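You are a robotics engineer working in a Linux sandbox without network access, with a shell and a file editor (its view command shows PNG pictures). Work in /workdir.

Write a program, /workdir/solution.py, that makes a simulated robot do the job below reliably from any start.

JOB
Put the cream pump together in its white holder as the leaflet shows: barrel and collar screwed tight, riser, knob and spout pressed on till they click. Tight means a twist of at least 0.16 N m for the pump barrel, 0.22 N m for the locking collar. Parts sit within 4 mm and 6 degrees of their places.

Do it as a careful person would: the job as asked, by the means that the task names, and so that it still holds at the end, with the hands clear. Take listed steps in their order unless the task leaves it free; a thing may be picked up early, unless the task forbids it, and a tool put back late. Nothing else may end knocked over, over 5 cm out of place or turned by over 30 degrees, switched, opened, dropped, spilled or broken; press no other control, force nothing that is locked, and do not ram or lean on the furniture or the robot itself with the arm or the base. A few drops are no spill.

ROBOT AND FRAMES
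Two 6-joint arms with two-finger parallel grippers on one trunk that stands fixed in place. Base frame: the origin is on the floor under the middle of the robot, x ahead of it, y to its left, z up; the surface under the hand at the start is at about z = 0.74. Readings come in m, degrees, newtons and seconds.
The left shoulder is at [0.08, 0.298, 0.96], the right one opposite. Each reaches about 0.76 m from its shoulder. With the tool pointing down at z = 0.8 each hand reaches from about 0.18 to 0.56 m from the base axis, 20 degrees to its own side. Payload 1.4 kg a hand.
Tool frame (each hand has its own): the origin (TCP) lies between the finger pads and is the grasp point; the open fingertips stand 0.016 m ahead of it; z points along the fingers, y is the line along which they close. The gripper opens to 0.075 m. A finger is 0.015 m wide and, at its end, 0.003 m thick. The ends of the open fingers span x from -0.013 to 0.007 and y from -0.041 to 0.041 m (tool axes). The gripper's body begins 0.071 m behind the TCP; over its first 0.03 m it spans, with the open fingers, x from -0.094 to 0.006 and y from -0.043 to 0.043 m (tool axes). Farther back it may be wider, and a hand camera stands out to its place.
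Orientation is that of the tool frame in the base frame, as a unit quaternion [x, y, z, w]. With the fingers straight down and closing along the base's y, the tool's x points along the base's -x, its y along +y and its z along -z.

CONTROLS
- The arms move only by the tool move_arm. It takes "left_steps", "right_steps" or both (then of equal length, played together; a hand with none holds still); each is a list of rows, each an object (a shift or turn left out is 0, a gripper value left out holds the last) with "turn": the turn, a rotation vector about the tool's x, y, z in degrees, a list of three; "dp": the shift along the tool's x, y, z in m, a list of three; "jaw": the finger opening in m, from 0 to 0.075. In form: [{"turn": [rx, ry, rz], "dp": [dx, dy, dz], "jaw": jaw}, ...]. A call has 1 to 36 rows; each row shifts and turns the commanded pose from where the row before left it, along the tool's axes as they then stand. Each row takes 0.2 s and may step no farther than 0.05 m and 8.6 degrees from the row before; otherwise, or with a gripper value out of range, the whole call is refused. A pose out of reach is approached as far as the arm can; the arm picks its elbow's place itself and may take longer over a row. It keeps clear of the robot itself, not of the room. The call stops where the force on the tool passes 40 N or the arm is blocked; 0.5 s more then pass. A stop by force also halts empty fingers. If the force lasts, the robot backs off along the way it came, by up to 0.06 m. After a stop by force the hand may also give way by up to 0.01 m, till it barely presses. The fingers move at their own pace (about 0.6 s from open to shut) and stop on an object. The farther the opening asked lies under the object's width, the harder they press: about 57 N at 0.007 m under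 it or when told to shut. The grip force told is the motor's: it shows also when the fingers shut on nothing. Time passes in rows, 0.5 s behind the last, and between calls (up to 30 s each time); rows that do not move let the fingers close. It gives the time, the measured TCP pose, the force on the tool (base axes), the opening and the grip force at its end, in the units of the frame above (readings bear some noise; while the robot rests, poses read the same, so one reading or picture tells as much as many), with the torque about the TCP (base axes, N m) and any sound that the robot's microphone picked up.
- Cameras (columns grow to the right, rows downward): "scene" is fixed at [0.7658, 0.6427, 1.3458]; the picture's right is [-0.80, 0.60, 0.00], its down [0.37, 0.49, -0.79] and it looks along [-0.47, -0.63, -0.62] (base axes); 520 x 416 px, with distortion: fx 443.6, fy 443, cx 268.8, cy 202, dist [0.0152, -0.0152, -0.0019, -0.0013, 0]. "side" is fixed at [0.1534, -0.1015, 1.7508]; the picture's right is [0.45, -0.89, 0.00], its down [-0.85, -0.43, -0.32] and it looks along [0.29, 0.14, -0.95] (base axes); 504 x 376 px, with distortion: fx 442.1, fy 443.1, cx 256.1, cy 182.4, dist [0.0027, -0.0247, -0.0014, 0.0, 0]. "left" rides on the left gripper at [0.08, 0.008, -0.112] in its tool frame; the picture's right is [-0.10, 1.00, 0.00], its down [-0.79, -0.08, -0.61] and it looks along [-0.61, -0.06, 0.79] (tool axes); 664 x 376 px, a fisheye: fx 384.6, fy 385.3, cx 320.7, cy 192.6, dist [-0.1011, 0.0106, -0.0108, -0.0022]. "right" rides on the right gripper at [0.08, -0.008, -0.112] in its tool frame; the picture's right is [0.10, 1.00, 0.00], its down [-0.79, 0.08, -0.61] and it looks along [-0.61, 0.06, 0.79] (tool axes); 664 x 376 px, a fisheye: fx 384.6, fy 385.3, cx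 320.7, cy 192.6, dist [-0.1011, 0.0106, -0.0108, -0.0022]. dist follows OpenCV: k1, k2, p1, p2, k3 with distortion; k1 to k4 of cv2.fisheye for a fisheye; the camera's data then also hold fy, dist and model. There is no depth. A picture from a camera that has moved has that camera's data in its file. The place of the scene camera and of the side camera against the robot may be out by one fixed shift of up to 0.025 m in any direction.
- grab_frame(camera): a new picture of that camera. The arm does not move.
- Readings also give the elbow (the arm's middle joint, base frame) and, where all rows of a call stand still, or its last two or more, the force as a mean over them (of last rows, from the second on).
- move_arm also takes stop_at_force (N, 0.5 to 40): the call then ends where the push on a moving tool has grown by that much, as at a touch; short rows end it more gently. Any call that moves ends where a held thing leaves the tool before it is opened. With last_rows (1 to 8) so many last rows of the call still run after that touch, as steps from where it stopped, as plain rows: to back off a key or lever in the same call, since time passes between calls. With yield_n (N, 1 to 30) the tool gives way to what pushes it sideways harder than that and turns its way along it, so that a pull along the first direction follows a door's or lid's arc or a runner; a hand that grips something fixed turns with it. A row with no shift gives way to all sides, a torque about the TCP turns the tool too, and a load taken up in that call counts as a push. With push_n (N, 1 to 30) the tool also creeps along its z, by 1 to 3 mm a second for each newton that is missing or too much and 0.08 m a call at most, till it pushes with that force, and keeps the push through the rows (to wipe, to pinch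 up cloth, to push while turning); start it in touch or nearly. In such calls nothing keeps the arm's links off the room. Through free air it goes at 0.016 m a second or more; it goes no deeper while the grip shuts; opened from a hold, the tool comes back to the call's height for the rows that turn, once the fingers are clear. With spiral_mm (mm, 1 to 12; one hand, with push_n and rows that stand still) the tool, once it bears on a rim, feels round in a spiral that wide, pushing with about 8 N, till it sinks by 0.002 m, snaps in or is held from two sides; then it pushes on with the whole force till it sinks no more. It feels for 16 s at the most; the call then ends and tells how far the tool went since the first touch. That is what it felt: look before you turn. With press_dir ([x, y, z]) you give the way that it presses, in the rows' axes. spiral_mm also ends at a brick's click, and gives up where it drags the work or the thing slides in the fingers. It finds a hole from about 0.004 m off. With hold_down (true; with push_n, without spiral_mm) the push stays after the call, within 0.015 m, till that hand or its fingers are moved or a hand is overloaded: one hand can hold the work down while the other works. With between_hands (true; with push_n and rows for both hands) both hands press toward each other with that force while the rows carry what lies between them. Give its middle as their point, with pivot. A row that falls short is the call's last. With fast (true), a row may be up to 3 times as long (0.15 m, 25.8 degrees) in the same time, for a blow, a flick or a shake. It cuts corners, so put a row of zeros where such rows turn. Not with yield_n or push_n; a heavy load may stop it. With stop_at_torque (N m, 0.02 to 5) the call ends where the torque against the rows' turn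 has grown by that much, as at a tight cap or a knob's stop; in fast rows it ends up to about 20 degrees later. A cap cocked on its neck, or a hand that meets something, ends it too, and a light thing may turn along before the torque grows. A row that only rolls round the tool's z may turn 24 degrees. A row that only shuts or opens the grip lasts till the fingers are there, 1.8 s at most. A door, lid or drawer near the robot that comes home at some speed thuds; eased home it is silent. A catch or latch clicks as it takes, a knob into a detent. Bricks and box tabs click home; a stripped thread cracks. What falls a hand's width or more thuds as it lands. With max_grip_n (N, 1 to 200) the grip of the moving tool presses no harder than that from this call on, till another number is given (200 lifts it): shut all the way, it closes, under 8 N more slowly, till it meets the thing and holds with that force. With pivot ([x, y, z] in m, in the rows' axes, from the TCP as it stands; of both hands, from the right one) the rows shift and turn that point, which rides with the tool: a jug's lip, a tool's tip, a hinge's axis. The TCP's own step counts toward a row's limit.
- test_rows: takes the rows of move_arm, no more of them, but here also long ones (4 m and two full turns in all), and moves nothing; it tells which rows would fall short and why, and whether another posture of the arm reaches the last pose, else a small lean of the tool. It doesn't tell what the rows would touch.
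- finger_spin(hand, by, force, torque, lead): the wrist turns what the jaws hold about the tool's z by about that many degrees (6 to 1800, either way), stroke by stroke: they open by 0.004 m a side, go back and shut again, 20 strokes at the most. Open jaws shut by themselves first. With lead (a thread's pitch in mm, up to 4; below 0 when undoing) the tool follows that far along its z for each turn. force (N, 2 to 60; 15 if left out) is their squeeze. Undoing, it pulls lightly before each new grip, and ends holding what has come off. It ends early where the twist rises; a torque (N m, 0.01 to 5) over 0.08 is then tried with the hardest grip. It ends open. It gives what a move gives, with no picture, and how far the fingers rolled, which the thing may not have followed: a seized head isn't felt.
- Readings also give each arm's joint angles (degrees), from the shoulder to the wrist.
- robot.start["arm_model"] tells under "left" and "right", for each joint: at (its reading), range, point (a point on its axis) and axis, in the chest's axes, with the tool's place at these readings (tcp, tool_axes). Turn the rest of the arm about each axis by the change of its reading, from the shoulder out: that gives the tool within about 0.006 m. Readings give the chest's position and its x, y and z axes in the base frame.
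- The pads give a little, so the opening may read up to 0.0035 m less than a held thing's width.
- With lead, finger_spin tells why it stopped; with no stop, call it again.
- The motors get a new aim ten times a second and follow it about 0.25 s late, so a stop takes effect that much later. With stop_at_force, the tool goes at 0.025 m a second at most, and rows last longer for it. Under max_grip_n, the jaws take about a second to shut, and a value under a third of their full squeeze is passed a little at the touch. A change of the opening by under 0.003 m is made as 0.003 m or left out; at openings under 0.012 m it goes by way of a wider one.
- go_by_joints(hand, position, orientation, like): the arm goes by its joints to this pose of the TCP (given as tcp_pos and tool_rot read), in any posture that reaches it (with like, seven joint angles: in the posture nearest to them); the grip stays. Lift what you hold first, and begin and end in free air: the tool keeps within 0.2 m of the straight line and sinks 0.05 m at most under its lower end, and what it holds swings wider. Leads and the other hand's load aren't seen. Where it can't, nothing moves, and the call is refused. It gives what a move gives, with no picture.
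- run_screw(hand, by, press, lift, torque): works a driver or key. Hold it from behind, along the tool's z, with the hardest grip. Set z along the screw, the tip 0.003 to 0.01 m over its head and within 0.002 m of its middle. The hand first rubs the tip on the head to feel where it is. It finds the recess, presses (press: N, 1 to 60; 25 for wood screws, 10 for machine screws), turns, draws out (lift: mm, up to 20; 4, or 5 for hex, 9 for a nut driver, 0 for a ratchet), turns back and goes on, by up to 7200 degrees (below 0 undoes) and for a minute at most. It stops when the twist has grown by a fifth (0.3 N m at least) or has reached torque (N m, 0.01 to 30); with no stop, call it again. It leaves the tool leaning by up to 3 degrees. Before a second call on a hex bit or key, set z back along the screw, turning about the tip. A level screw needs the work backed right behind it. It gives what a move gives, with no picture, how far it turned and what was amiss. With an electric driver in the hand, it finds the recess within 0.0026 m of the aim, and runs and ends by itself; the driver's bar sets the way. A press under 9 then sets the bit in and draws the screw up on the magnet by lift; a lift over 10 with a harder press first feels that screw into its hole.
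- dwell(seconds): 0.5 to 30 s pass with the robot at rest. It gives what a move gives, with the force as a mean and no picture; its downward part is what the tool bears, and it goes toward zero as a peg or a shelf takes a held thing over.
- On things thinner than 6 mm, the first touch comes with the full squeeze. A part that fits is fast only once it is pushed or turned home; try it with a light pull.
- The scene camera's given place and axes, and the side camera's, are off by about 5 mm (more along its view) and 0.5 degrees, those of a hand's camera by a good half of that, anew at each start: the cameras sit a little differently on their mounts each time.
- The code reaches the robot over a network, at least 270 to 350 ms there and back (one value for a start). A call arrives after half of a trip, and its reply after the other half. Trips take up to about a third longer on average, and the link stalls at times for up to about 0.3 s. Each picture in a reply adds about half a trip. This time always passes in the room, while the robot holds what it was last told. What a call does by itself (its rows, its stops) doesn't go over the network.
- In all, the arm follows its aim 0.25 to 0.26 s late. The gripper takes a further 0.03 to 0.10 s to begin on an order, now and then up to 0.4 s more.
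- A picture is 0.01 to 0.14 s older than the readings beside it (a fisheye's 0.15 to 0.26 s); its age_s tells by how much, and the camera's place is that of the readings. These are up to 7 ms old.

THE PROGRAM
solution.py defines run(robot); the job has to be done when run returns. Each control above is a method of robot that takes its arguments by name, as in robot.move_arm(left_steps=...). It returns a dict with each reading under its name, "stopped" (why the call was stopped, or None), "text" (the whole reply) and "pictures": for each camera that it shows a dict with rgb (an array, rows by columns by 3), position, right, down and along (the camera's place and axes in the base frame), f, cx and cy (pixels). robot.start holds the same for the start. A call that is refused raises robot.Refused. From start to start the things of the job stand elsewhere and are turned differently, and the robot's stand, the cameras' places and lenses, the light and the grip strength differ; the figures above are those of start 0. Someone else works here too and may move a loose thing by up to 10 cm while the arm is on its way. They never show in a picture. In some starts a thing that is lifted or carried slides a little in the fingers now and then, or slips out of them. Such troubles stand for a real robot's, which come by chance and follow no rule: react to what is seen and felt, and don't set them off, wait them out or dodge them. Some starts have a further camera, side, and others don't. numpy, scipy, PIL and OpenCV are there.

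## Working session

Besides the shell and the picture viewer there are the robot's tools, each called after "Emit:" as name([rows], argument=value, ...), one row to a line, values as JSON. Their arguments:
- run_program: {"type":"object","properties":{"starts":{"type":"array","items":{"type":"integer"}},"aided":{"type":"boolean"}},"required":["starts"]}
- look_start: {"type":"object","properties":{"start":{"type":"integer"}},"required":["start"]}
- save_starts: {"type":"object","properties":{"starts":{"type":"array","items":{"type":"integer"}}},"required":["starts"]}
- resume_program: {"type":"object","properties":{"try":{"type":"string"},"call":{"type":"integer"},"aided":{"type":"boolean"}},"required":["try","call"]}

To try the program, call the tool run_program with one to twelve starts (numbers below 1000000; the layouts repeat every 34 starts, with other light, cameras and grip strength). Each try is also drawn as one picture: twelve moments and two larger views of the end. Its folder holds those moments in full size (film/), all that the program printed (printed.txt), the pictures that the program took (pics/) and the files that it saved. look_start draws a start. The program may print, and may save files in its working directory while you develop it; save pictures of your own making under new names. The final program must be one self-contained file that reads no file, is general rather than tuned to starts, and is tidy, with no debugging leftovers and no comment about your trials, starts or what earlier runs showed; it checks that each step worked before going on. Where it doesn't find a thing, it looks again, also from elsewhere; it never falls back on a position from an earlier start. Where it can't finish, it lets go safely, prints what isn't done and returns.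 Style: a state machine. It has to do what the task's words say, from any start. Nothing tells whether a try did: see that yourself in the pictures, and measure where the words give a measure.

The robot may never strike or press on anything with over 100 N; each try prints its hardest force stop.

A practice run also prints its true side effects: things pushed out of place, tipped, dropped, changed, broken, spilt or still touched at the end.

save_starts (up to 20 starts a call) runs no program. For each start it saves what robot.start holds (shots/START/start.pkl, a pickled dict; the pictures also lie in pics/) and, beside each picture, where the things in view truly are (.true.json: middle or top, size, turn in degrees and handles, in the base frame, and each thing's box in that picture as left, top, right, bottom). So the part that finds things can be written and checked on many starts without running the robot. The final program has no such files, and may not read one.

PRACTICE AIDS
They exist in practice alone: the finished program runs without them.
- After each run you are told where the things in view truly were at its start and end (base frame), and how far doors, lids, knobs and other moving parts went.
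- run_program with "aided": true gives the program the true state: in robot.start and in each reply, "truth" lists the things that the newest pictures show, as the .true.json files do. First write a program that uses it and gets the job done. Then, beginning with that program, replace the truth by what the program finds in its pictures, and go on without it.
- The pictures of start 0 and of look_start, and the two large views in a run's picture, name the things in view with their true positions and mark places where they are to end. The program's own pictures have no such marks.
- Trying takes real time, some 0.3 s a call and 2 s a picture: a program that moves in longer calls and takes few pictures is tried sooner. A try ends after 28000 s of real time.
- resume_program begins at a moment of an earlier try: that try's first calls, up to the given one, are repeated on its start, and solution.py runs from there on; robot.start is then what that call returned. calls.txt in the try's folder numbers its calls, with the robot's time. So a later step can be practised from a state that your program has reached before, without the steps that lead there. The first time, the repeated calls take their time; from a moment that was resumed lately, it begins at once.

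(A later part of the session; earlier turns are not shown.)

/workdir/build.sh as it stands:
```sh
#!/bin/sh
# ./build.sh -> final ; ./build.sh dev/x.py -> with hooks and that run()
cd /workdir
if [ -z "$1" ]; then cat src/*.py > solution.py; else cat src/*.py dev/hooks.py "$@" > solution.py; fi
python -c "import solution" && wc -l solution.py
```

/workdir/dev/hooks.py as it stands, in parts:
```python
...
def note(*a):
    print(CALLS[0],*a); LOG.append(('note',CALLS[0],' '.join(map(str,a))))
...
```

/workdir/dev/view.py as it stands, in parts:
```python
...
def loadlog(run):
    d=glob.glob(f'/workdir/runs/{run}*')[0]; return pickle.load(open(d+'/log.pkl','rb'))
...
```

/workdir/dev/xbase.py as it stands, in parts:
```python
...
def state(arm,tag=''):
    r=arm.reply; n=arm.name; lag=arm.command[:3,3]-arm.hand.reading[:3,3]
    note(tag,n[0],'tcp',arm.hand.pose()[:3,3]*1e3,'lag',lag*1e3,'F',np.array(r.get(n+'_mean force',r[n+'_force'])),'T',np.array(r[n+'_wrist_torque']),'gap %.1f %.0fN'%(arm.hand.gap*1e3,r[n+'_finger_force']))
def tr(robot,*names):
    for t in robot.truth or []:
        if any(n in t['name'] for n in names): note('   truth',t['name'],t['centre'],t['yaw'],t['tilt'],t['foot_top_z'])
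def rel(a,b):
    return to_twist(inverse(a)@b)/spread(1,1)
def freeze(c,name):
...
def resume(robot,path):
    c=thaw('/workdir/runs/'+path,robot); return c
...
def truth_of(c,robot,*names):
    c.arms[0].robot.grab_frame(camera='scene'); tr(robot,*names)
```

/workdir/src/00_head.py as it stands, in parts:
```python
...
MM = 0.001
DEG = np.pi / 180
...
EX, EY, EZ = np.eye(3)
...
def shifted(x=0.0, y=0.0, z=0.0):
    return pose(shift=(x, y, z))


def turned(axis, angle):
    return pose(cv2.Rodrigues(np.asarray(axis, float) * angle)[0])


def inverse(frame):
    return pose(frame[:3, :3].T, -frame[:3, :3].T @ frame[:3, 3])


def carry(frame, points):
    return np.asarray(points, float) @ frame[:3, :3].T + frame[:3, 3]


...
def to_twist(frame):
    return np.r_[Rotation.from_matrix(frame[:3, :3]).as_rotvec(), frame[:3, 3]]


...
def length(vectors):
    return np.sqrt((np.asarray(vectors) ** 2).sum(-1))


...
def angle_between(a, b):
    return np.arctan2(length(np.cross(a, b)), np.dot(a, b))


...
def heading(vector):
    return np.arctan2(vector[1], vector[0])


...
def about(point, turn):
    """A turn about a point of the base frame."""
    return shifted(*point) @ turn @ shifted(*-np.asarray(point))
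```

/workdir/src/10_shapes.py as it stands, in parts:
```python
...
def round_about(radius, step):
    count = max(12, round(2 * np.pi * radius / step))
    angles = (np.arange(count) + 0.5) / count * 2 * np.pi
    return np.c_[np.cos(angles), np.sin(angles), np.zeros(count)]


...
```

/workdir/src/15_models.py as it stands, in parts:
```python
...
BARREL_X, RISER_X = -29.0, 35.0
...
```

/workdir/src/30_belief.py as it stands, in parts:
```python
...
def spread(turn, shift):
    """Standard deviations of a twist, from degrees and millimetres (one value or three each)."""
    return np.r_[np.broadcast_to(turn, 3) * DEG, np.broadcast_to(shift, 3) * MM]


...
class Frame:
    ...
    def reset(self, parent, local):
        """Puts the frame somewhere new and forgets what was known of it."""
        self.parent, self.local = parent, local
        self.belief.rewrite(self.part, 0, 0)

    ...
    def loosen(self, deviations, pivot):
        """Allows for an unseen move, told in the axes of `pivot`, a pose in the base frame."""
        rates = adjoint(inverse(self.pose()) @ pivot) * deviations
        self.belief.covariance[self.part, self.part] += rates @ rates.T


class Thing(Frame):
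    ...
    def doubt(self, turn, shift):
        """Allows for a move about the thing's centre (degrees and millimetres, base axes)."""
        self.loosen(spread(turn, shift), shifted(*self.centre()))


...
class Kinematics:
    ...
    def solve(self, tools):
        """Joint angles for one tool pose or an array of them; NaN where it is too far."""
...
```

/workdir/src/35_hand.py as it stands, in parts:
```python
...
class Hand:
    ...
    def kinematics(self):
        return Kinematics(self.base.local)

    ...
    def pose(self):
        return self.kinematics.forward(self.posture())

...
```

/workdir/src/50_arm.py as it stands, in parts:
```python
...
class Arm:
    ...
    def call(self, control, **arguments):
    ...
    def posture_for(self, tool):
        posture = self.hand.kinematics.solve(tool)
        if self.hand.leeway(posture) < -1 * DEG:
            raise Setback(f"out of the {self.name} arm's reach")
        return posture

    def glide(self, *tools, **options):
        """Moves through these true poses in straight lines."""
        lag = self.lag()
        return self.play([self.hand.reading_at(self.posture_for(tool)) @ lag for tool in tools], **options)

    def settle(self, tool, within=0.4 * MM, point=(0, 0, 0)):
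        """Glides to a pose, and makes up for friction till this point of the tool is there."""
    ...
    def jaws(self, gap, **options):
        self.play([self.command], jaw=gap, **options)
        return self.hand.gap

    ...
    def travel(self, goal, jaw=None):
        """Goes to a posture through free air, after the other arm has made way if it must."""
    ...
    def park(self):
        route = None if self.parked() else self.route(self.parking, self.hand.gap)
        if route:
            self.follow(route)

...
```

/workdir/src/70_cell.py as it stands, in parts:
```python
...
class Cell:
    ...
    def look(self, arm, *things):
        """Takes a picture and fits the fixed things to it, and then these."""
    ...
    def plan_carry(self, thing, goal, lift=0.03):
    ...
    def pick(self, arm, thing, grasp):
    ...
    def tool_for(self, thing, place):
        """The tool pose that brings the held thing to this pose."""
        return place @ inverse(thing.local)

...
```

Emit:
resume_program(try="010_start0", call=76)

```text
start 0: the program ran to its end; ended at 232 s after 72 calls; force stops 0; side effects: none; picture: runs/012_start0/film.png
truly, at the start (base frame, m): valve body middle [0.329, 0.316, 0.767], turned -8.0 degrees; valve ball middle [0.53, 0.302, 0.755], turned 159.0 degrees; valve ball middle [0.406, 0.387, 0.747], turned 130.0 degrees; return spring middle [0.296, 0.065, 0.767], turned -22.0 degrees; pump plunger middle [0.62, 0.127, 0.777], turned 12.0 degrees; cover plate middle [0.347, -0.291, 0.754], turned 133.0 degrees; pump barrel middle [0.465, 0.327, 0.798], turned -75.0 degrees; riser tube middle [0.452, -0.24, 0.808], turned -81.0 degrees; locking collar middle [0.6, 0.008, 0.75], turned -3.0 degrees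; pump knob middle [0.596, -0.149, 0.752], turned 122.0 degrees; pump spout middle [0.465, -0.313, 0.779], turned -81.0 degrees; drying board middle [0.448, 0.245, 0.752], turned -90.0 degrees; drying board middle [0.403, -0.248, 0.76], turned -81.0 degrees; red plug middle [0.384, 0.558, 0.747], turned -90.0 degrees; green plug middle [0.3, 0.558, 0.747], turned -90.0 degrees; yellow price ticket middle [0.45, -0.729, 0.77], turned -90.0 degrees
truly, at the end (base frame, m): valve body middle [0.489, 0.002, 0.768], turned -90.0 degrees; valve ball middle [0.53, 0.302, 0.755], turned 159.0 degrees; valve ball middle [0.406, 0.387, 0.747], turned 130.0 degrees; return spring middle [0.296, 0.065, 0.767], turned -22.0 degrees; pump plunger middle [0.62, 0.127, 0.777], turned 12.0 degrees; cover plate middle [0.347, -0.291, 0.754], turned 133.0 degrees; pump barrel middle [0.465, 0.327, 0.798], turned -75.0 degrees; riser tube middle [0.452, -0.24, 0.808], turned -81.0 degrees; locking collar middle [0.6, 0.008, 0.75], turned -3.0 degrees; pump knob middle [0.596, -0.149, 0.752], turned 122.0 degrees; pump spout middle [0.465, -0.313, 0.779], turned -81.0 degrees; drying board middle [0.403, -0.248, 0.76], turned -81.0 degrees; drying board middle [0.448, 0.245, 0.752], turned -90.0 degrees; green plug middle [0.3, 0.558, 0.747], turned -90.0 degrees; red plug middle [0.384, 0.558, 0.747], turned -90.0 degrees; blue plug middle [0.342, 0.628, 0.747], turned -90.0 degrees
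14 l lagq [-0.1  0.2 -0.  -0.3 -0.  -0. ] F [ 3.2 -1.7  7.2] z [1.6 0.8 3.6]
15 l lagq [-0.1  0.7 -0.5 -0.1 -0.3  0. ] F [ 2.7 -1.5 10.6] z [0.5 0.1 2.9]
17 l lagq [-0.   0.9 -0.2 -0.5 -0.4 -0. ] F [-4.6  3.2 12.8] z [0.6 0.  2.3]
18 l lagq [-0.1  1.2 -0.3 -0.7 -0.6 -0. ] F [-3.3  2.6 16.2] z [-0.  -0.3  1.5]
20 l lagq [-0.3  1.5 -0.4 -0.8 -1.4 -0. ] F [-1.1  3.  19.2] z [-0.3 -0.5  0.9]
21 l lagq [-0.3  1.7 -0.4 -1.1 -1.6 -0.1] F [-0.5  3.9 23.2] z [-0.7 -0.5 -0.1]
23 l lagq [-0.3  1.9 -0.2 -1.6 -1.7  0.1] F [-7.3  7.3 26.5] z [-0.9 -0.7 -0.7]
24 l lagq [-0.3  2.   0.  -2.1 -1.7 -0. ] F [-5.8  7.3 29. ] z [-1.5 -0.7 -2.8]
26 l lagq [-0.3  1.6 -0.1 -1.4 -1.9  0.1] F [-1.   5.  22.9] z [-0.6 -0.8  0.2]
27 l lagq [-0.3  1.1 -0.2 -0.8 -1.5  0.1] F [ 0.   3.2 16.5] z [-0.6 -1.1  1.6]
29 l lagq [-0.1  0.4 -0.1 -0.3 -0.9  0. ] F [-6.3  5.2  9.9] z [ 0.6 -0.9  2.8]
30 l lagq [-0.   0.1 -0.4  0.4 -0.5  0.1] F [0.4 0.6 1.9] z [ 0.4 -1.   4.7]
32 l lagq [-0.  -0.3 -0.3  0.4  0.7  0.1] F [-0.3 -0.6 -3. ] z [1.9 2.4 6.5]
33 l lagq [ 0.  -0.2 -0.6  0.6  1.   0.1] F [ 1.4  1.1 -2.5] z [ 1.4  2.6 12.1]
35 l lagq [ 0.  -0.1 -0.4  0.3  1.1  0. ] F [ 0.6 -0.8 -2.7] z [ 1.6  2.8 19. ]
47 r lagq [-0.2  0.4 -0.5 -0.  -0.1 -0.1] F [3.  1.5 1.4] z [-0.9  0.3  2.7]
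48 r lagq [-0.1  0.6 -0.4 -0.4 -0.  -0. ] F [-0.9 -0.5  5.5] z [-1.3 -0.2  2.2]
50 r lagq [-0.2  1.  -0.5 -0.5 -0.  -0.1] F [1.9 1.7 9.9] z [-1.2  0.3  1.4]
51 r lagq [-0.2  1.2 -0.3 -1.   0.  -0. ] F [-5.7 -4.4 12.4] z [-2.1  0.5  0.5]
53 r lagq [-0.2  1.5 -0.5 -1.1 -0.  -0.1] F [ 0.3  1.8 16. ] z [-1.4 -0.3 -0.3]
54 r lagq [-0.1  1.8 -0.5 -1.3  0.  -0.1] F [-1.  -0.9 21.2] z [-2.1 -0.4 -1.1]
56 r lagq [-0.1  2.  -0.1 -2.  -0.1 -0. ] F [-4.6 -3.8 23.5] z [-1.4 -0.7 -1.8]
57 r lagq [-0.1  2.3 -0.1 -2.3 -0.1 -0.1] F [-6.4 -4.6 25. ] z [-2.2 -0.5 -1.9]
59 r lagq [-0.2  2.5 -0.1 -2.6 -0.2 -0.1] F [-4.  -3.2 29.5] z [-1.8 -0.8 -3.1]
61 r lagq [-0.1  2.1 -0.3 -1.8 -0.1 -0. ] F [-3.3 -2.5 22.9] z [-1.  -1.2 -1.6]
62 r lagq [-0.   1.4 -0.1 -1.4 -0.   0. ] F [-7.5 -5.2 16.2] z [-1.2 -1.  -0.1]
64 r lagq [ 0.   0.9 -0.2 -0.8 -0.   0.1] F [-4.7 -0.9  8.7] z [-0.1 -1.2  1.2]
65 r lagq [-0.1  0.4 -0.5  0.  -0.1 -0.1] F [-5.5 -4.9  1. ] z [-0.9  0.1  3.1]
67 r lagq [-0.   0.  -0.5  0.4 -0.1 -0.1] F [-2.9 -1.5 -1. ] z [ 0.5 -0.5  6.1]
68 r lagq [-0.1 -0.2 -0.3  0.3 -0.  -0.1] F [ 0.6  0.2 -2.4] z [-1.   0.3 10.6]
70 r lagq [-0.1 -0.2 -0.4  0.4 -0.  -0. ] F [ 3.3  2.  -2.4] z [-0.1  0.1 16.7]
```

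```bash
cd /workdir
cat >> dev/xbase.py <<'E'
def refit(c,arm,thing,turn=3,shift=2):
    b=thing.local.copy(); thing.loosen(spread(turn,shift),arm.hand.pose()); f=c.look(arm,thing)[0]; note('   in hand',f and '%.2f'%f.share,rel(b,thing.local))
E
cat > dev/x2.py <<'E'
def experiment(robot):
    c=resume(robot,'010_start0/snap_hover.pkl'); T=c.things; arm=c.arms[0]; body=T['body']; H=T['holder']
    corner=np.array([55,18,0])*MM
    for off in ((0,0,0),(3,0,0),(0,3,0),(-2.5,-2.5,0),(0,0,2),(2,-2,-2),(-2,2,1)):
        G=H.pose()@shifted(off[0]*MM,off[1]*MM,0)@turned(EZ,off[2]*DEG)
        W=[c.tool_for(body,G@shifted(*np.array(s)*MM)@about(corner,turned(EY,p*DEG)@turned(EX,-r*DEG))) for s,p,r in
           (((-4,-4,16),6,10),((-4,-4,3),6,10),((3,3,3),6,10),((3,3,2),6,0),((2,1,0),0,0),((0,0,-4),0,0))]
        arm.glide(W[0],step=0.004); arm.settle(W[0],1*MM)
        arm.glide(*W[1:],step=0.0015); state(arm,f'{off} {rel(H.pose(),body.pose())}'); truth_of(c,robot,'body')
        arm.glide(shifted(z=0.025)@arm.hand.pose(),step=0.005); refit(c,arm,body)
E
./build.sh dev/xbase.py dev/x2.py
```

```text
1397 solution.py
```

Emit:
resume_program(try="010_start0", call=67, aided=true)

```text
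start 0: the program ran to its end; ended at 127 s after 0 calls; force stops 0; side effects: pump valve is still touched; picture: runs/013_start0/film.png
truly, at the start (base frame, m): valve body middle [0.329, 0.316, 0.767], turned -8.0 degrees; valve ball middle [0.53, 0.302, 0.755], turned 159.0 degrees; valve ball middle [0.406, 0.387, 0.747], turned 130.0 degrees; return spring middle [0.296, 0.065, 0.767], turned -22.0 degrees; pump plunger middle [0.62, 0.127, 0.777], turned 12.0 degrees; cover plate middle [0.347, -0.291, 0.754], turned 133.0 degrees; pump barrel middle [0.465, 0.327, 0.798], turned -75.0 degrees; riser tube middle [0.452, -0.24, 0.808], turned -81.0 degrees; locking collar middle [0.6, 0.008, 0.75], turned -3.0 degrees; pump knob middle [0.596, -0.149, 0.752], turned 122.0 degrees; pump spout middle [0.465, -0.313, 0.779], turned -81.0 degrees; drying board middle [0.448, 0.245, 0.752], turned -90.0 degrees; drying board middle [0.403, -0.248, 0.76], turned -81.0 degrees; red plug middle [0.384, 0.558, 0.747], turned -90.0 degrees; green plug middle [0.3, 0.558, 0.747], turned -90.0 degrees; yellow price ticket middle [0.45, -0.729, 0.77], turned -90.0 degrees
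truly, at the end (base frame, m): valve body middle [0.484, 0.001, 0.783], turned -91.0 degrees; valve ball middle [0.53, 0.302, 0.755], turned 159.0 degrees; valve ball middle [0.406, 0.387, 0.747], turned 130.0 degrees; return spring middle [0.296, 0.065, 0.767], turned -22.0 degrees; pump plunger middle [0.62, 0.127, 0.777], turned 12.0 degrees; cover plate middle [0.347, -0.291, 0.754], turned 133.0 degrees; pump barrel middle [0.465, 0.327, 0.798], turned -75.0 degrees; riser tube middle [0.452, -0.24, 0.808], turned -81.0 degrees; locking collar middle [0.6, 0.008, 0.75], turned -3.0 degrees; pump knob middle [0.596, -0.149, 0.752], turned 122.0 degrees; pump spout middle [0.465, -0.313, 0.779], turned -81.0 degrees; drying board middle [0.403, -0.248, 0.76], turned -81.0 degrees; drying board middle [0.448, 0.245, 0.752], turned -90.0 degrees; leaflet middle [0.77, 0.115, 0.873], turned -86.0 degrees
0 Traceback (most recent call last):
  File "solution.py", line 1376, in run
    try: experiment(robot)
         ~~~~~~~~~~^^^^^^^
  File "solution.py", line 1395, in experiment
    arm.glide(W[0],step=0.004); arm.settle(W[0],1*MM)
    ~~~~~~~~~^^^^^^^^^^^^^^^^^
  File "solution.py", line 989, in glide
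    return self.play([self.hand.reading_at(self.posture_for(tool)) @ lag for tool in tools], **options)
                                           ~~~~~~~~~~~~~~~~^^^^^^
  File "solution.py", line 983, in posture_for
    raise Setback(f"out of the {self.name} arm's reach")
<run_path>.Setback: out of the left arm's reach
```

```bash
cd /workdir && cat > dev/x2.py <<'E'
def spiral(radius,pitch,step):
    a=np.sqrt(np.arange(0,(2*np.pi*radius/pitch)**2,4*np.pi*step/pitch)); return np.c_[np.cos(a),np.sin(a),0*a]*(a*pitch/2/np.pi)[:,None]
def experiment(robot):
    c=resume(robot,'010_start0/snap_hover.pkl'); T=c.things; arm=c.arms[0]; body=T['body']; H=T['holder']
    for off in ((0,0,0),(3,0,0),(0,-3,0),(-2.5,-2.5,0),(0,0,1.5),(2,-2,-1),(-2,2,0)):
        G=H.pose()@shifted(off[0]*MM,off[1]*MM,-0.003)@turned(EZ,off[2]*DEG)
        at=lambda s:c.tool_for(body,G@shifted(*np.array(s)*MM))
        arm.settle(at((0,0,15)),1*MM); S=spiral(4.5,1.2,1.5)
        arm.glide(at((0,0,7)),*[at(s+(0,0,6.5)) for s in S],step=0.002); state(arm,f'{off} {rel(H.pose(),body.pose())}')
        arm.glide(*[at(s+(0,0,-3+length(s)*1.5)) for s in S[::-2]],step=0.004); state(arm,f'     {rel(H.pose(),body.pose())}');truth_of(c,robot,'body')
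        arm.glide(shifted(z=0.022)@arm.hand.pose(),step=0.005); refit(c,arm,body)
E
./build.sh dev/xbase.py dev/x2.py
```

```text
1398 solution.py
```

Emit:
resume_program(try="010_start0", call=67, aided=true)

```text
start 0: the program ran to its end; ended at 267 s after 60 calls; force stops 0; side effects: pump valve is still touched; picture: runs/014_start0/film.png
truly, at the start (base frame, m): valve body middle [0.329, 0.316, 0.767], turned -8.0 degrees; valve ball middle [0.53, 0.302, 0.755], turned 159.0 degrees; valve ball middle [0.406, 0.387, 0.747], turned 130.0 degrees; return spring middle [0.296, 0.065, 0.767], turned -22.0 degrees; pump plunger middle [0.62, 0.127, 0.777], turned 12.0 degrees; cover plate middle [0.347, -0.291, 0.754], turned 133.0 degrees; pump barrel middle [0.465, 0.327, 0.798], turned -75.0 degrees; riser tube middle [0.452, -0.24, 0.808], turned -81.0 degrees; locking collar middle [0.6, 0.008, 0.75], turned -3.0 degrees; pump knob middle [0.596, -0.149, 0.752], turned 122.0 degrees; pump spout middle [0.465, -0.313, 0.779], turned -81.0 degrees; drying board middle [0.448, 0.245, 0.752], turned -90.0 degrees; drying board middle [0.403, -0.248, 0.76], turned -81.0 degrees; red plug middle [0.384, 0.558, 0.747], turned -90.0 degrees; green plug middle [0.3, 0.558, 0.747], turned -90.0 degrees; yellow price ticket middle [0.45, -0.729, 0.77], turned -90.0 degrees
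truly, at the end (base frame, m): valve body middle [0.486, 0.003, 0.786], turned -90.0 degrees; valve ball middle [0.53, 0.302, 0.755], turned 159.0 degrees; valve ball middle [0.406, 0.387, 0.747], turned 130.0 degrees; return spring middle [0.296, 0.065, 0.767], turned -22.0 degrees; pump plunger middle [0.62, 0.127, 0.777], turned 12.0 degrees; cover plate middle [0.347, -0.291, 0.754], turned 133.0 degrees; pump barrel middle [0.465, 0.327, 0.798], turned -75.0 degrees; riser tube middle [0.452, -0.24, 0.808], turned -81.0 degrees; locking collar middle [0.6, 0.008, 0.75], turned -3.0 degrees; pump knob middle [0.596, -0.149, 0.752], turned 122.0 degrees; pump spout middle [0.465, -0.313, 0.779], turned -81.0 degrees; drying board middle [0.403, -0.248, 0.76], turned -81.0 degrees; drying board middle [0.448, 0.245, 0.752], turned -90.0 degrees; leaflet middle [0.77, 0.115, 0.873], turned -86.0 degrees
 T [-0.09  0.    0.02] gap 31.5 57N
15      [ 0.16  0.94  0.22 -0.25  0.06 -4.4 ] l tcp [488.18 -31.86 782.04] lag [-0.31 -3.28 -0.5 ] F [-9.4  7.2  0. ] T [-0.05 -0.04  0.02] gap 31.5 57N
16    truth valve body [0.488, 0.001, 0.769] -90.0 0 [0.748, 0.789]
18    in hand 0.63 [-0.12 -0.16 -0.05  0.03 -0.02 -0.04]
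22 (0, -3, 0) [ 1.02 -0.58 -0.49  1.14 -3.1   3.95] l tcp [483.97 -32.26 791.21] lag [-2.26 -0.5   1.33] F [ 8.8 -4.7 -2.3] T [-0.11  0.   -0.09] gap 31.5 57N
23      [ 0.18 -0.01  0.19  0.27 -2.3  -2.49] l tcp [485.76 -31.81 784.45] lag [-3.42  0.13 -0.99] F [ 4.7 -1.1 -1.1] T [-0.06  0.02  0.03] gap 31.5 58N
24    truth valve body [0.487, 0.002, 0.77] -90.0 0 [0.749, 0.791]
26    in hand 0.55 [-0.35  0.39 -0.2  -0.21 -0.01  0.28]
30 (-2.5, -2.5, 0) [ 0.29 -0.34 -0.68 -0.41 -3.59  6.08] l tcp [483.77 -30.83 793.15] lag [ 0.27 -1.54 -1.35] F [-7.7  6.1 -0.4] T [-0.16 -0.09  0.01] gap 31.5 57N
31      [ 0.55 -0.06  0.26 -1.29 -1.13 -4.05] l tcp [486.57 -30.14 782.87] lag [-1.37  0.16 -2.4 ] F [ 8.  -6.   1.7] T [0.23 0.15 0.02] gap 31.5 57N
32    truth valve body [0.488, 0.002, 0.769] -90.0 1 [0.748, 0.79]
34    in hand 0.62 [-0.09  0.86 -0.04 -0.51  0.01  0.62]
38 (0, 0, 1.5) [ 0.1  -0.53  1.51  0.69 -2.32  7.18] l tcp [486.35 -31.69 794.25] lag [-1.13 -2.75 -1.04] F [-2.   2.7 -2.2] T [-0.12 -0.05  0.  ] gap 31.5 57N
39      [ 0.32 -0.21  1.12 -0.48 -0.93 -3.84] l tcp [487.37 -30.75 783.04] lag [-0.34 -2.89 -2.26] F [ 7.9 -6.6  0.9] T [ 0.3   0.12 -0.06] gap 31.5 57N
40    truth valve body [0.488, 0.001, 0.769] -89.0 1 [0.748, 0.79]
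42    in hand 0.63 [-0.05  0.9  -0.27 -0.44  0.1   0.54]
46 (2, -2, -1) [ 1.11 -0.9  -1.29  5.3  -3.11  5.36] l tcp [483.3  -35.86 792.57] lag [-2.44  0.05 -3.84] F [-6.8  4.8  0.5] T [-0.05  0.02 -0.03] gap 31.5 57N
47      [-0.23 -0.95 -1.18  5.66 -2.87  2.03] l tcp [484.55 -36.19 789.29] lag [ -2.21   3.3  -11.37] F [ 5.  -3.3 13.4] T [ 0.38  0.46 -0.05] gap 31.5 58N
48    truth valve body [0.487, -0.003, 0.778] -91.0 0 [0.757, 0.798]
50    in hand 0.54 [ 0.78  1.72  0.48 -0.8   0.08  1.14]
56 (-2, 2, 0) [ 0.62 -0.15 -0.24 -0.4   1.2   5.36] l tcp [488.74 -30.3  792.02] lag [-1.89 -1.51  0.52] F [ 7.2 -4.3  0.1] T [-0.04 -0.03 -0.02] gap 31.5 57N
57      [-0.41 -0.4   0.4  -0.87 -0.27 -3.47] l tcp [488.34 -29.66 783.33] lag [-0.66 -0.21 -1.12] F [ 7.3 -5.   1.6] T [0.12 0.04 0.02] gap 31.5 57N
58    truth valve body [0.488, 0.002, 0.769] -90.0 1 [0.748, 0.79]
60    in hand 0.62 [-0.88  0.92 -0.45 -0.91 -0.16  0.82]
```

```bash
cd /workdir
cat >> dev/xbase.py <<'E'
def spiral(radius,pitch,step):
    a=np.sqrt(np.arange(0,(2*np.pi*radius/pitch)**2,4*np.pi*step/pitch)); return np.c_[np.cos(a),np.sin(a),0*a]*(a*pitch/2/np.pi)[:,None]
def both_look(c,*things):
    for a in c.arms:
        f=c.look(a,*things); note(a.name,[x and '%.2f/%.0f'%(x.share,x.expected) for x in f],rel(things[0].pose(),things[-1].pose()))
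def let_go(c,arm,parent,local,sd=(0.3,0.4)):
    thing=arm.load; arm.jaws(arm.hand.gap+0.01); arm.load=None; thing.reset(parent,local); thing.doubt(*sd)
    arm.glide(shifted(z=0.025)@arm.hand.pose(),step=0.008)
def bring(c,thing,goal,h=0.03):
    plan=c.plan_carry(thing,goal); arm=plan.arm; t=goal@plan.grasp.tool
    note(thing.name,'cost %.1f'%plan.cost,arm.name,'tilt %.0f'%(angle_between(t[:3,2],-EZ)/DEG),plan.grasp.point*1e3,arm.hand.kinematics.solve(plan.goal@plan.grasp.tool)/DEG)
    c.pick(arm,thing,plan.grasp); state(arm,'picked'); refit(c,arm,thing,0.1,0.1)
    arm.travel(arm.posture_for(c.tool_for(thing,shifted(z=h)@plan.goal)))
    return arm,plan.goal
def ring(place,r,z0,z1): return carry(place,np.vstack([round_about(1,0.8)*r*MM+EZ*z*MM for z in (z0,z1)]))
E
cat > dev/x2.py <<'E'
def experiment(robot):
    c=resume(robot,'010_start0/snap_hover.pkl'); T=c.things; arm=c.arms[0]; body=T['body']; H=T['holder']
    arm.call('dwell',seconds=0.5); let_go(c,arm,H,shifted(z=MM)); both_look(c,H,body); arm.partner.park(); freeze(c,'body')
    for name,x,top in (('first ball',BARREL_X,30.4),('second ball',RISER_X,41.5)):
        ball=T[name]; seat=shifted(x*MM,0,top*MM)
        arm,goal=bring(c,ball,body.pose()@seat@shifted(z=0.003)); seat=seat@turned(EZ,heading((inverse(body.pose())@goal)[:3,0]))
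        f=c.look(arm,body,ball); note([x and '%.2f/%.0f'%(x.share,x.expected) for x in f])
        arm.settle(c.tool_for(ball,body.pose()@seat@shifted(z=0.008)),1*MM); c.look(arm,body,ball)
        arm.settle(c.tool_for(ball,body.pose()@seat@shifted(z=0.001)),1*MM); state(arm,rel(body.pose()@seat,ball.pose())); truth_of(c,robot,'ball')
        let_go(c,arm,body,shifted(x*MM,0,0.016)); c.look(arm,body,ball); tr(robot,'ball','body')
    freeze(c,'balls')
E
./build.sh dev/xbase.py dev/x2.py
```

```text
1413 solution.py
```

Emit:
resume_program(try="010_start0", call=76, aided=true)

```text
start 0: the program ran to its end; ended at 235 s after 73 calls; force stops 0; side effects: none; picture: runs/015_start0/film.png
truly, at the start (base frame, m): valve body middle [0.329, 0.316, 0.767], turned -8.0 degrees; valve ball middle [0.53, 0.302, 0.755], turned 159.0 degrees; valve ball middle [0.406, 0.387, 0.747], turned 130.0 degrees; return spring middle [0.296, 0.065, 0.767], turned -22.0 degrees; pump plunger middle [0.62, 0.127, 0.777], turned 12.0 degrees; cover plate middle [0.347, -0.291, 0.754], turned 133.0 degrees; pump barrel middle [0.465, 0.327, 0.798], turned -75.0 degrees; riser tube middle [0.452, -0.24, 0.808], turned -81.0 degrees; locking collar middle [0.6, 0.008, 0.75], turned -3.0 degrees; pump knob middle [0.596, -0.149, 0.752], turned 122.0 degrees; pump spout middle [0.465, -0.313, 0.779], turned -81.0 degrees; drying board middle [0.448, 0.245, 0.752], turned -90.0 degrees; drying board middle [0.403, -0.248, 0.76], turned -81.0 degrees; red plug middle [0.384, 0.558, 0.747], turned -90.0 degrees; green plug middle [0.3, 0.558, 0.747], turned -90.0 degrees; yellow price ticket middle [0.45, -0.729, 0.77], turned -90.0 degrees
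truly, at the end (base frame, m): valve body middle [0.488, 0.001, 0.768], turned -90.0 degrees; valve ball middle [0.487, 0.03, 0.769], turned -95.0 degrees; valve ball middle [0.487, -0.034, 0.763], turned -54.0 degrees; return spring middle [0.296, 0.065, 0.767], turned -22.0 degrees; pump plunger middle [0.62, 0.127, 0.777], turned 12.0 degrees; cover plate middle [0.347, -0.291, 0.754], turned 133.0 degrees; pump barrel middle [0.465, 0.327, 0.798], turned -75.0 degrees; riser tube middle [0.452, -0.24, 0.808], turned -81.0 degrees; locking collar middle [0.6, 0.008, 0.75], turned -3.0 degrees; pump knob middle [0.596, -0.149, 0.752], turned 122.0 degrees; pump spout middle [0.465, -0.313, 0.779], turned -81.0 degrees; drying board middle [0.403, -0.248, 0.76], turned -81.0 degrees; drying board middle [0.448, 0.245, 0.752], turned -90.0 degrees; leaflet middle [0.77, 0.115, 0.873], turned -86.0 degrees
4 left ['0.43/83', '0.30/79'] [0. 0. 0. 0. 0. 1.]
5 right ['0.59/120', '0.61/49'] [-0.05  0.03 -0.13  0.2   0.11  0.59]
6 SNAP body
6 first ball cost 1.4 left tilt 0 [0. 0. 7.] [-27.87  61.16  56.29  63.89   1.61 -87.59]
24 picked l tcp [525.76 300.16 786.91] lag [ 2.05 -1.35  0.49] F [-0.3 -0.5 -2.9] T [ 0.02 -0.05  0.01] gap 12.0 57N
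25    in hand 0.66 [ 0.    0.    0.   -0.41  1.14 -0.75]
27 ['0.37/70', '0.67/9']
36 [-0.06  0.11  0.06 -1.52 -0.26  2.34] l tcp [489.44  30.38 799.23] lag [-2.59  0.19 -4.38] F [-7.2  4.1  0.3] T [-0.03 -0.05 -0.04] gap 12.0 57N
37    truth valve ball [0.488, 0.027, 0.793] -65.0 1 [0.786, 0.8]
37    truth valve ball [0.406, 0.387, 0.747] 130.0 0 [0.74, 0.754]
40    truth valve body [0.488, 0.001, 0.768] -90.0 0 [0.748, 0.789]
40    truth valve ball [0.487, 0.03, 0.769] -95.0 45 [0.757, 0.781]
40    truth valve ball [0.406, 0.387, 0.747] 130.0 0 [0.74, 0.754]
40 second ball cost 1.7 left tilt 0 [0. 0. 7.] [-43.35  68.24  38.71  73.82   2.29 107.26]
56 picked l tcp [405.59 389.95 785.57] lag [ 1.24  1.82 -0.89] F [ 2.2  0.7 -3.3] T [-0.03 -0.04  0.02] gap 12.0 57N
57    in hand 0.65 [ 0.    0.   -0.    0.03  0.42 -0.14]
60 ['0.30/85', '0.85/9']
69 [-0.1   0.23 -0.17 -0.18  0.18  1.89] l tcp [487.08 -34.47 809.87] lag [3.23 1.06 1.11] F [-5.   5.4 -1.8] T [-0.02 -0.01 -0.03] gap 12.0 57N
70    truth valve ball [0.487, 0.03, 0.769] -95.0 45 [0.757, 0.781]
70    truth valve ball [0.482, -0.036, 0.803] -96.0 3 [0.795, 0.81]
73    truth valve body [0.488, 0.001, 0.768] -90.0 0 [0.748, 0.789]
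73    truth valve ball [0.487, 0.03, 0.769] -95.0 44 [0.758, 0.78]
73    truth valve ball [0.487, -0.034, 0.763] -54.0 95 [0.753, 0.773]
73 SNAP balls
```

```bash
cd /workdir/dev && python - <<'E'
from view import *
L=loadlog('015')
def rel(a,b): return to_twist(inverse(a)@b)/spread(1,1)
for e in L:
    if e[0]=='fit' and e[3] in('holder','body'): print(e[1],e[2],e[3],'%.2f %.0f'%(e[6],e[7]),rel(e[4],e[5]).round(1))
E
python view.py 015 4,27,60,73 -
```

```text
4 left holder 0.43 83 [ 0.1  0.7  0.4 -3.   0.2  0.5]
4 left body 0.30 79 [-0.   0.1 -0.  -0.2  0.1 -0.2]
5 right holder 0.59 120 [ 0.1 -0.2 -0.2  0.2 -0.4  0.4]
5 right body 0.61 49 [-0.1  0.1 -0.2 -0.1  1.6 -1.6]
27 left holder 0.58 117 [0.9 0.2 0.1 0.9 2.6 2.8]
27 left body 0.37 70 [ 0.3  0.1 -0.2  0.1 -0.4 -0.9]
32 left holder 0.59 142 [ 0.6  0.2  0.2  0.  -1.5 -1.3]
32 left body 0.57 80 [-0.1 -0.3 -0.   0.2 -0.5 -1.4]
40 left holder 0.63 125 [0.6 0.  0.2 0.6 1.1 1.7]
40 left body 0.69 81 [-0.  -0.1 -0.4 -0.4  0.  -1.9]
60 left holder 0.30 159 [-0.6  0.6  0.  -2.3 -5.1  1.7]
60 left body 0.30 85 [ 0.1  0.2  0.6 -2.7  2.8 -0.8]
65 left holder 0.30 168 [ 0.5  0.1  0.9 -4.4  4.3  1.8]
65 left body 0.30 90 [ 0.   0.4  0.4 -4.1  2.3 -1.9]
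73 left holder 0.25 166 [ 0.2  0.6  0.  -2.4 -0.7  0.7]
73 left body 0.28 89 [ 0.1  0.2  0.5 -2.9  3.1 -1.1]
```

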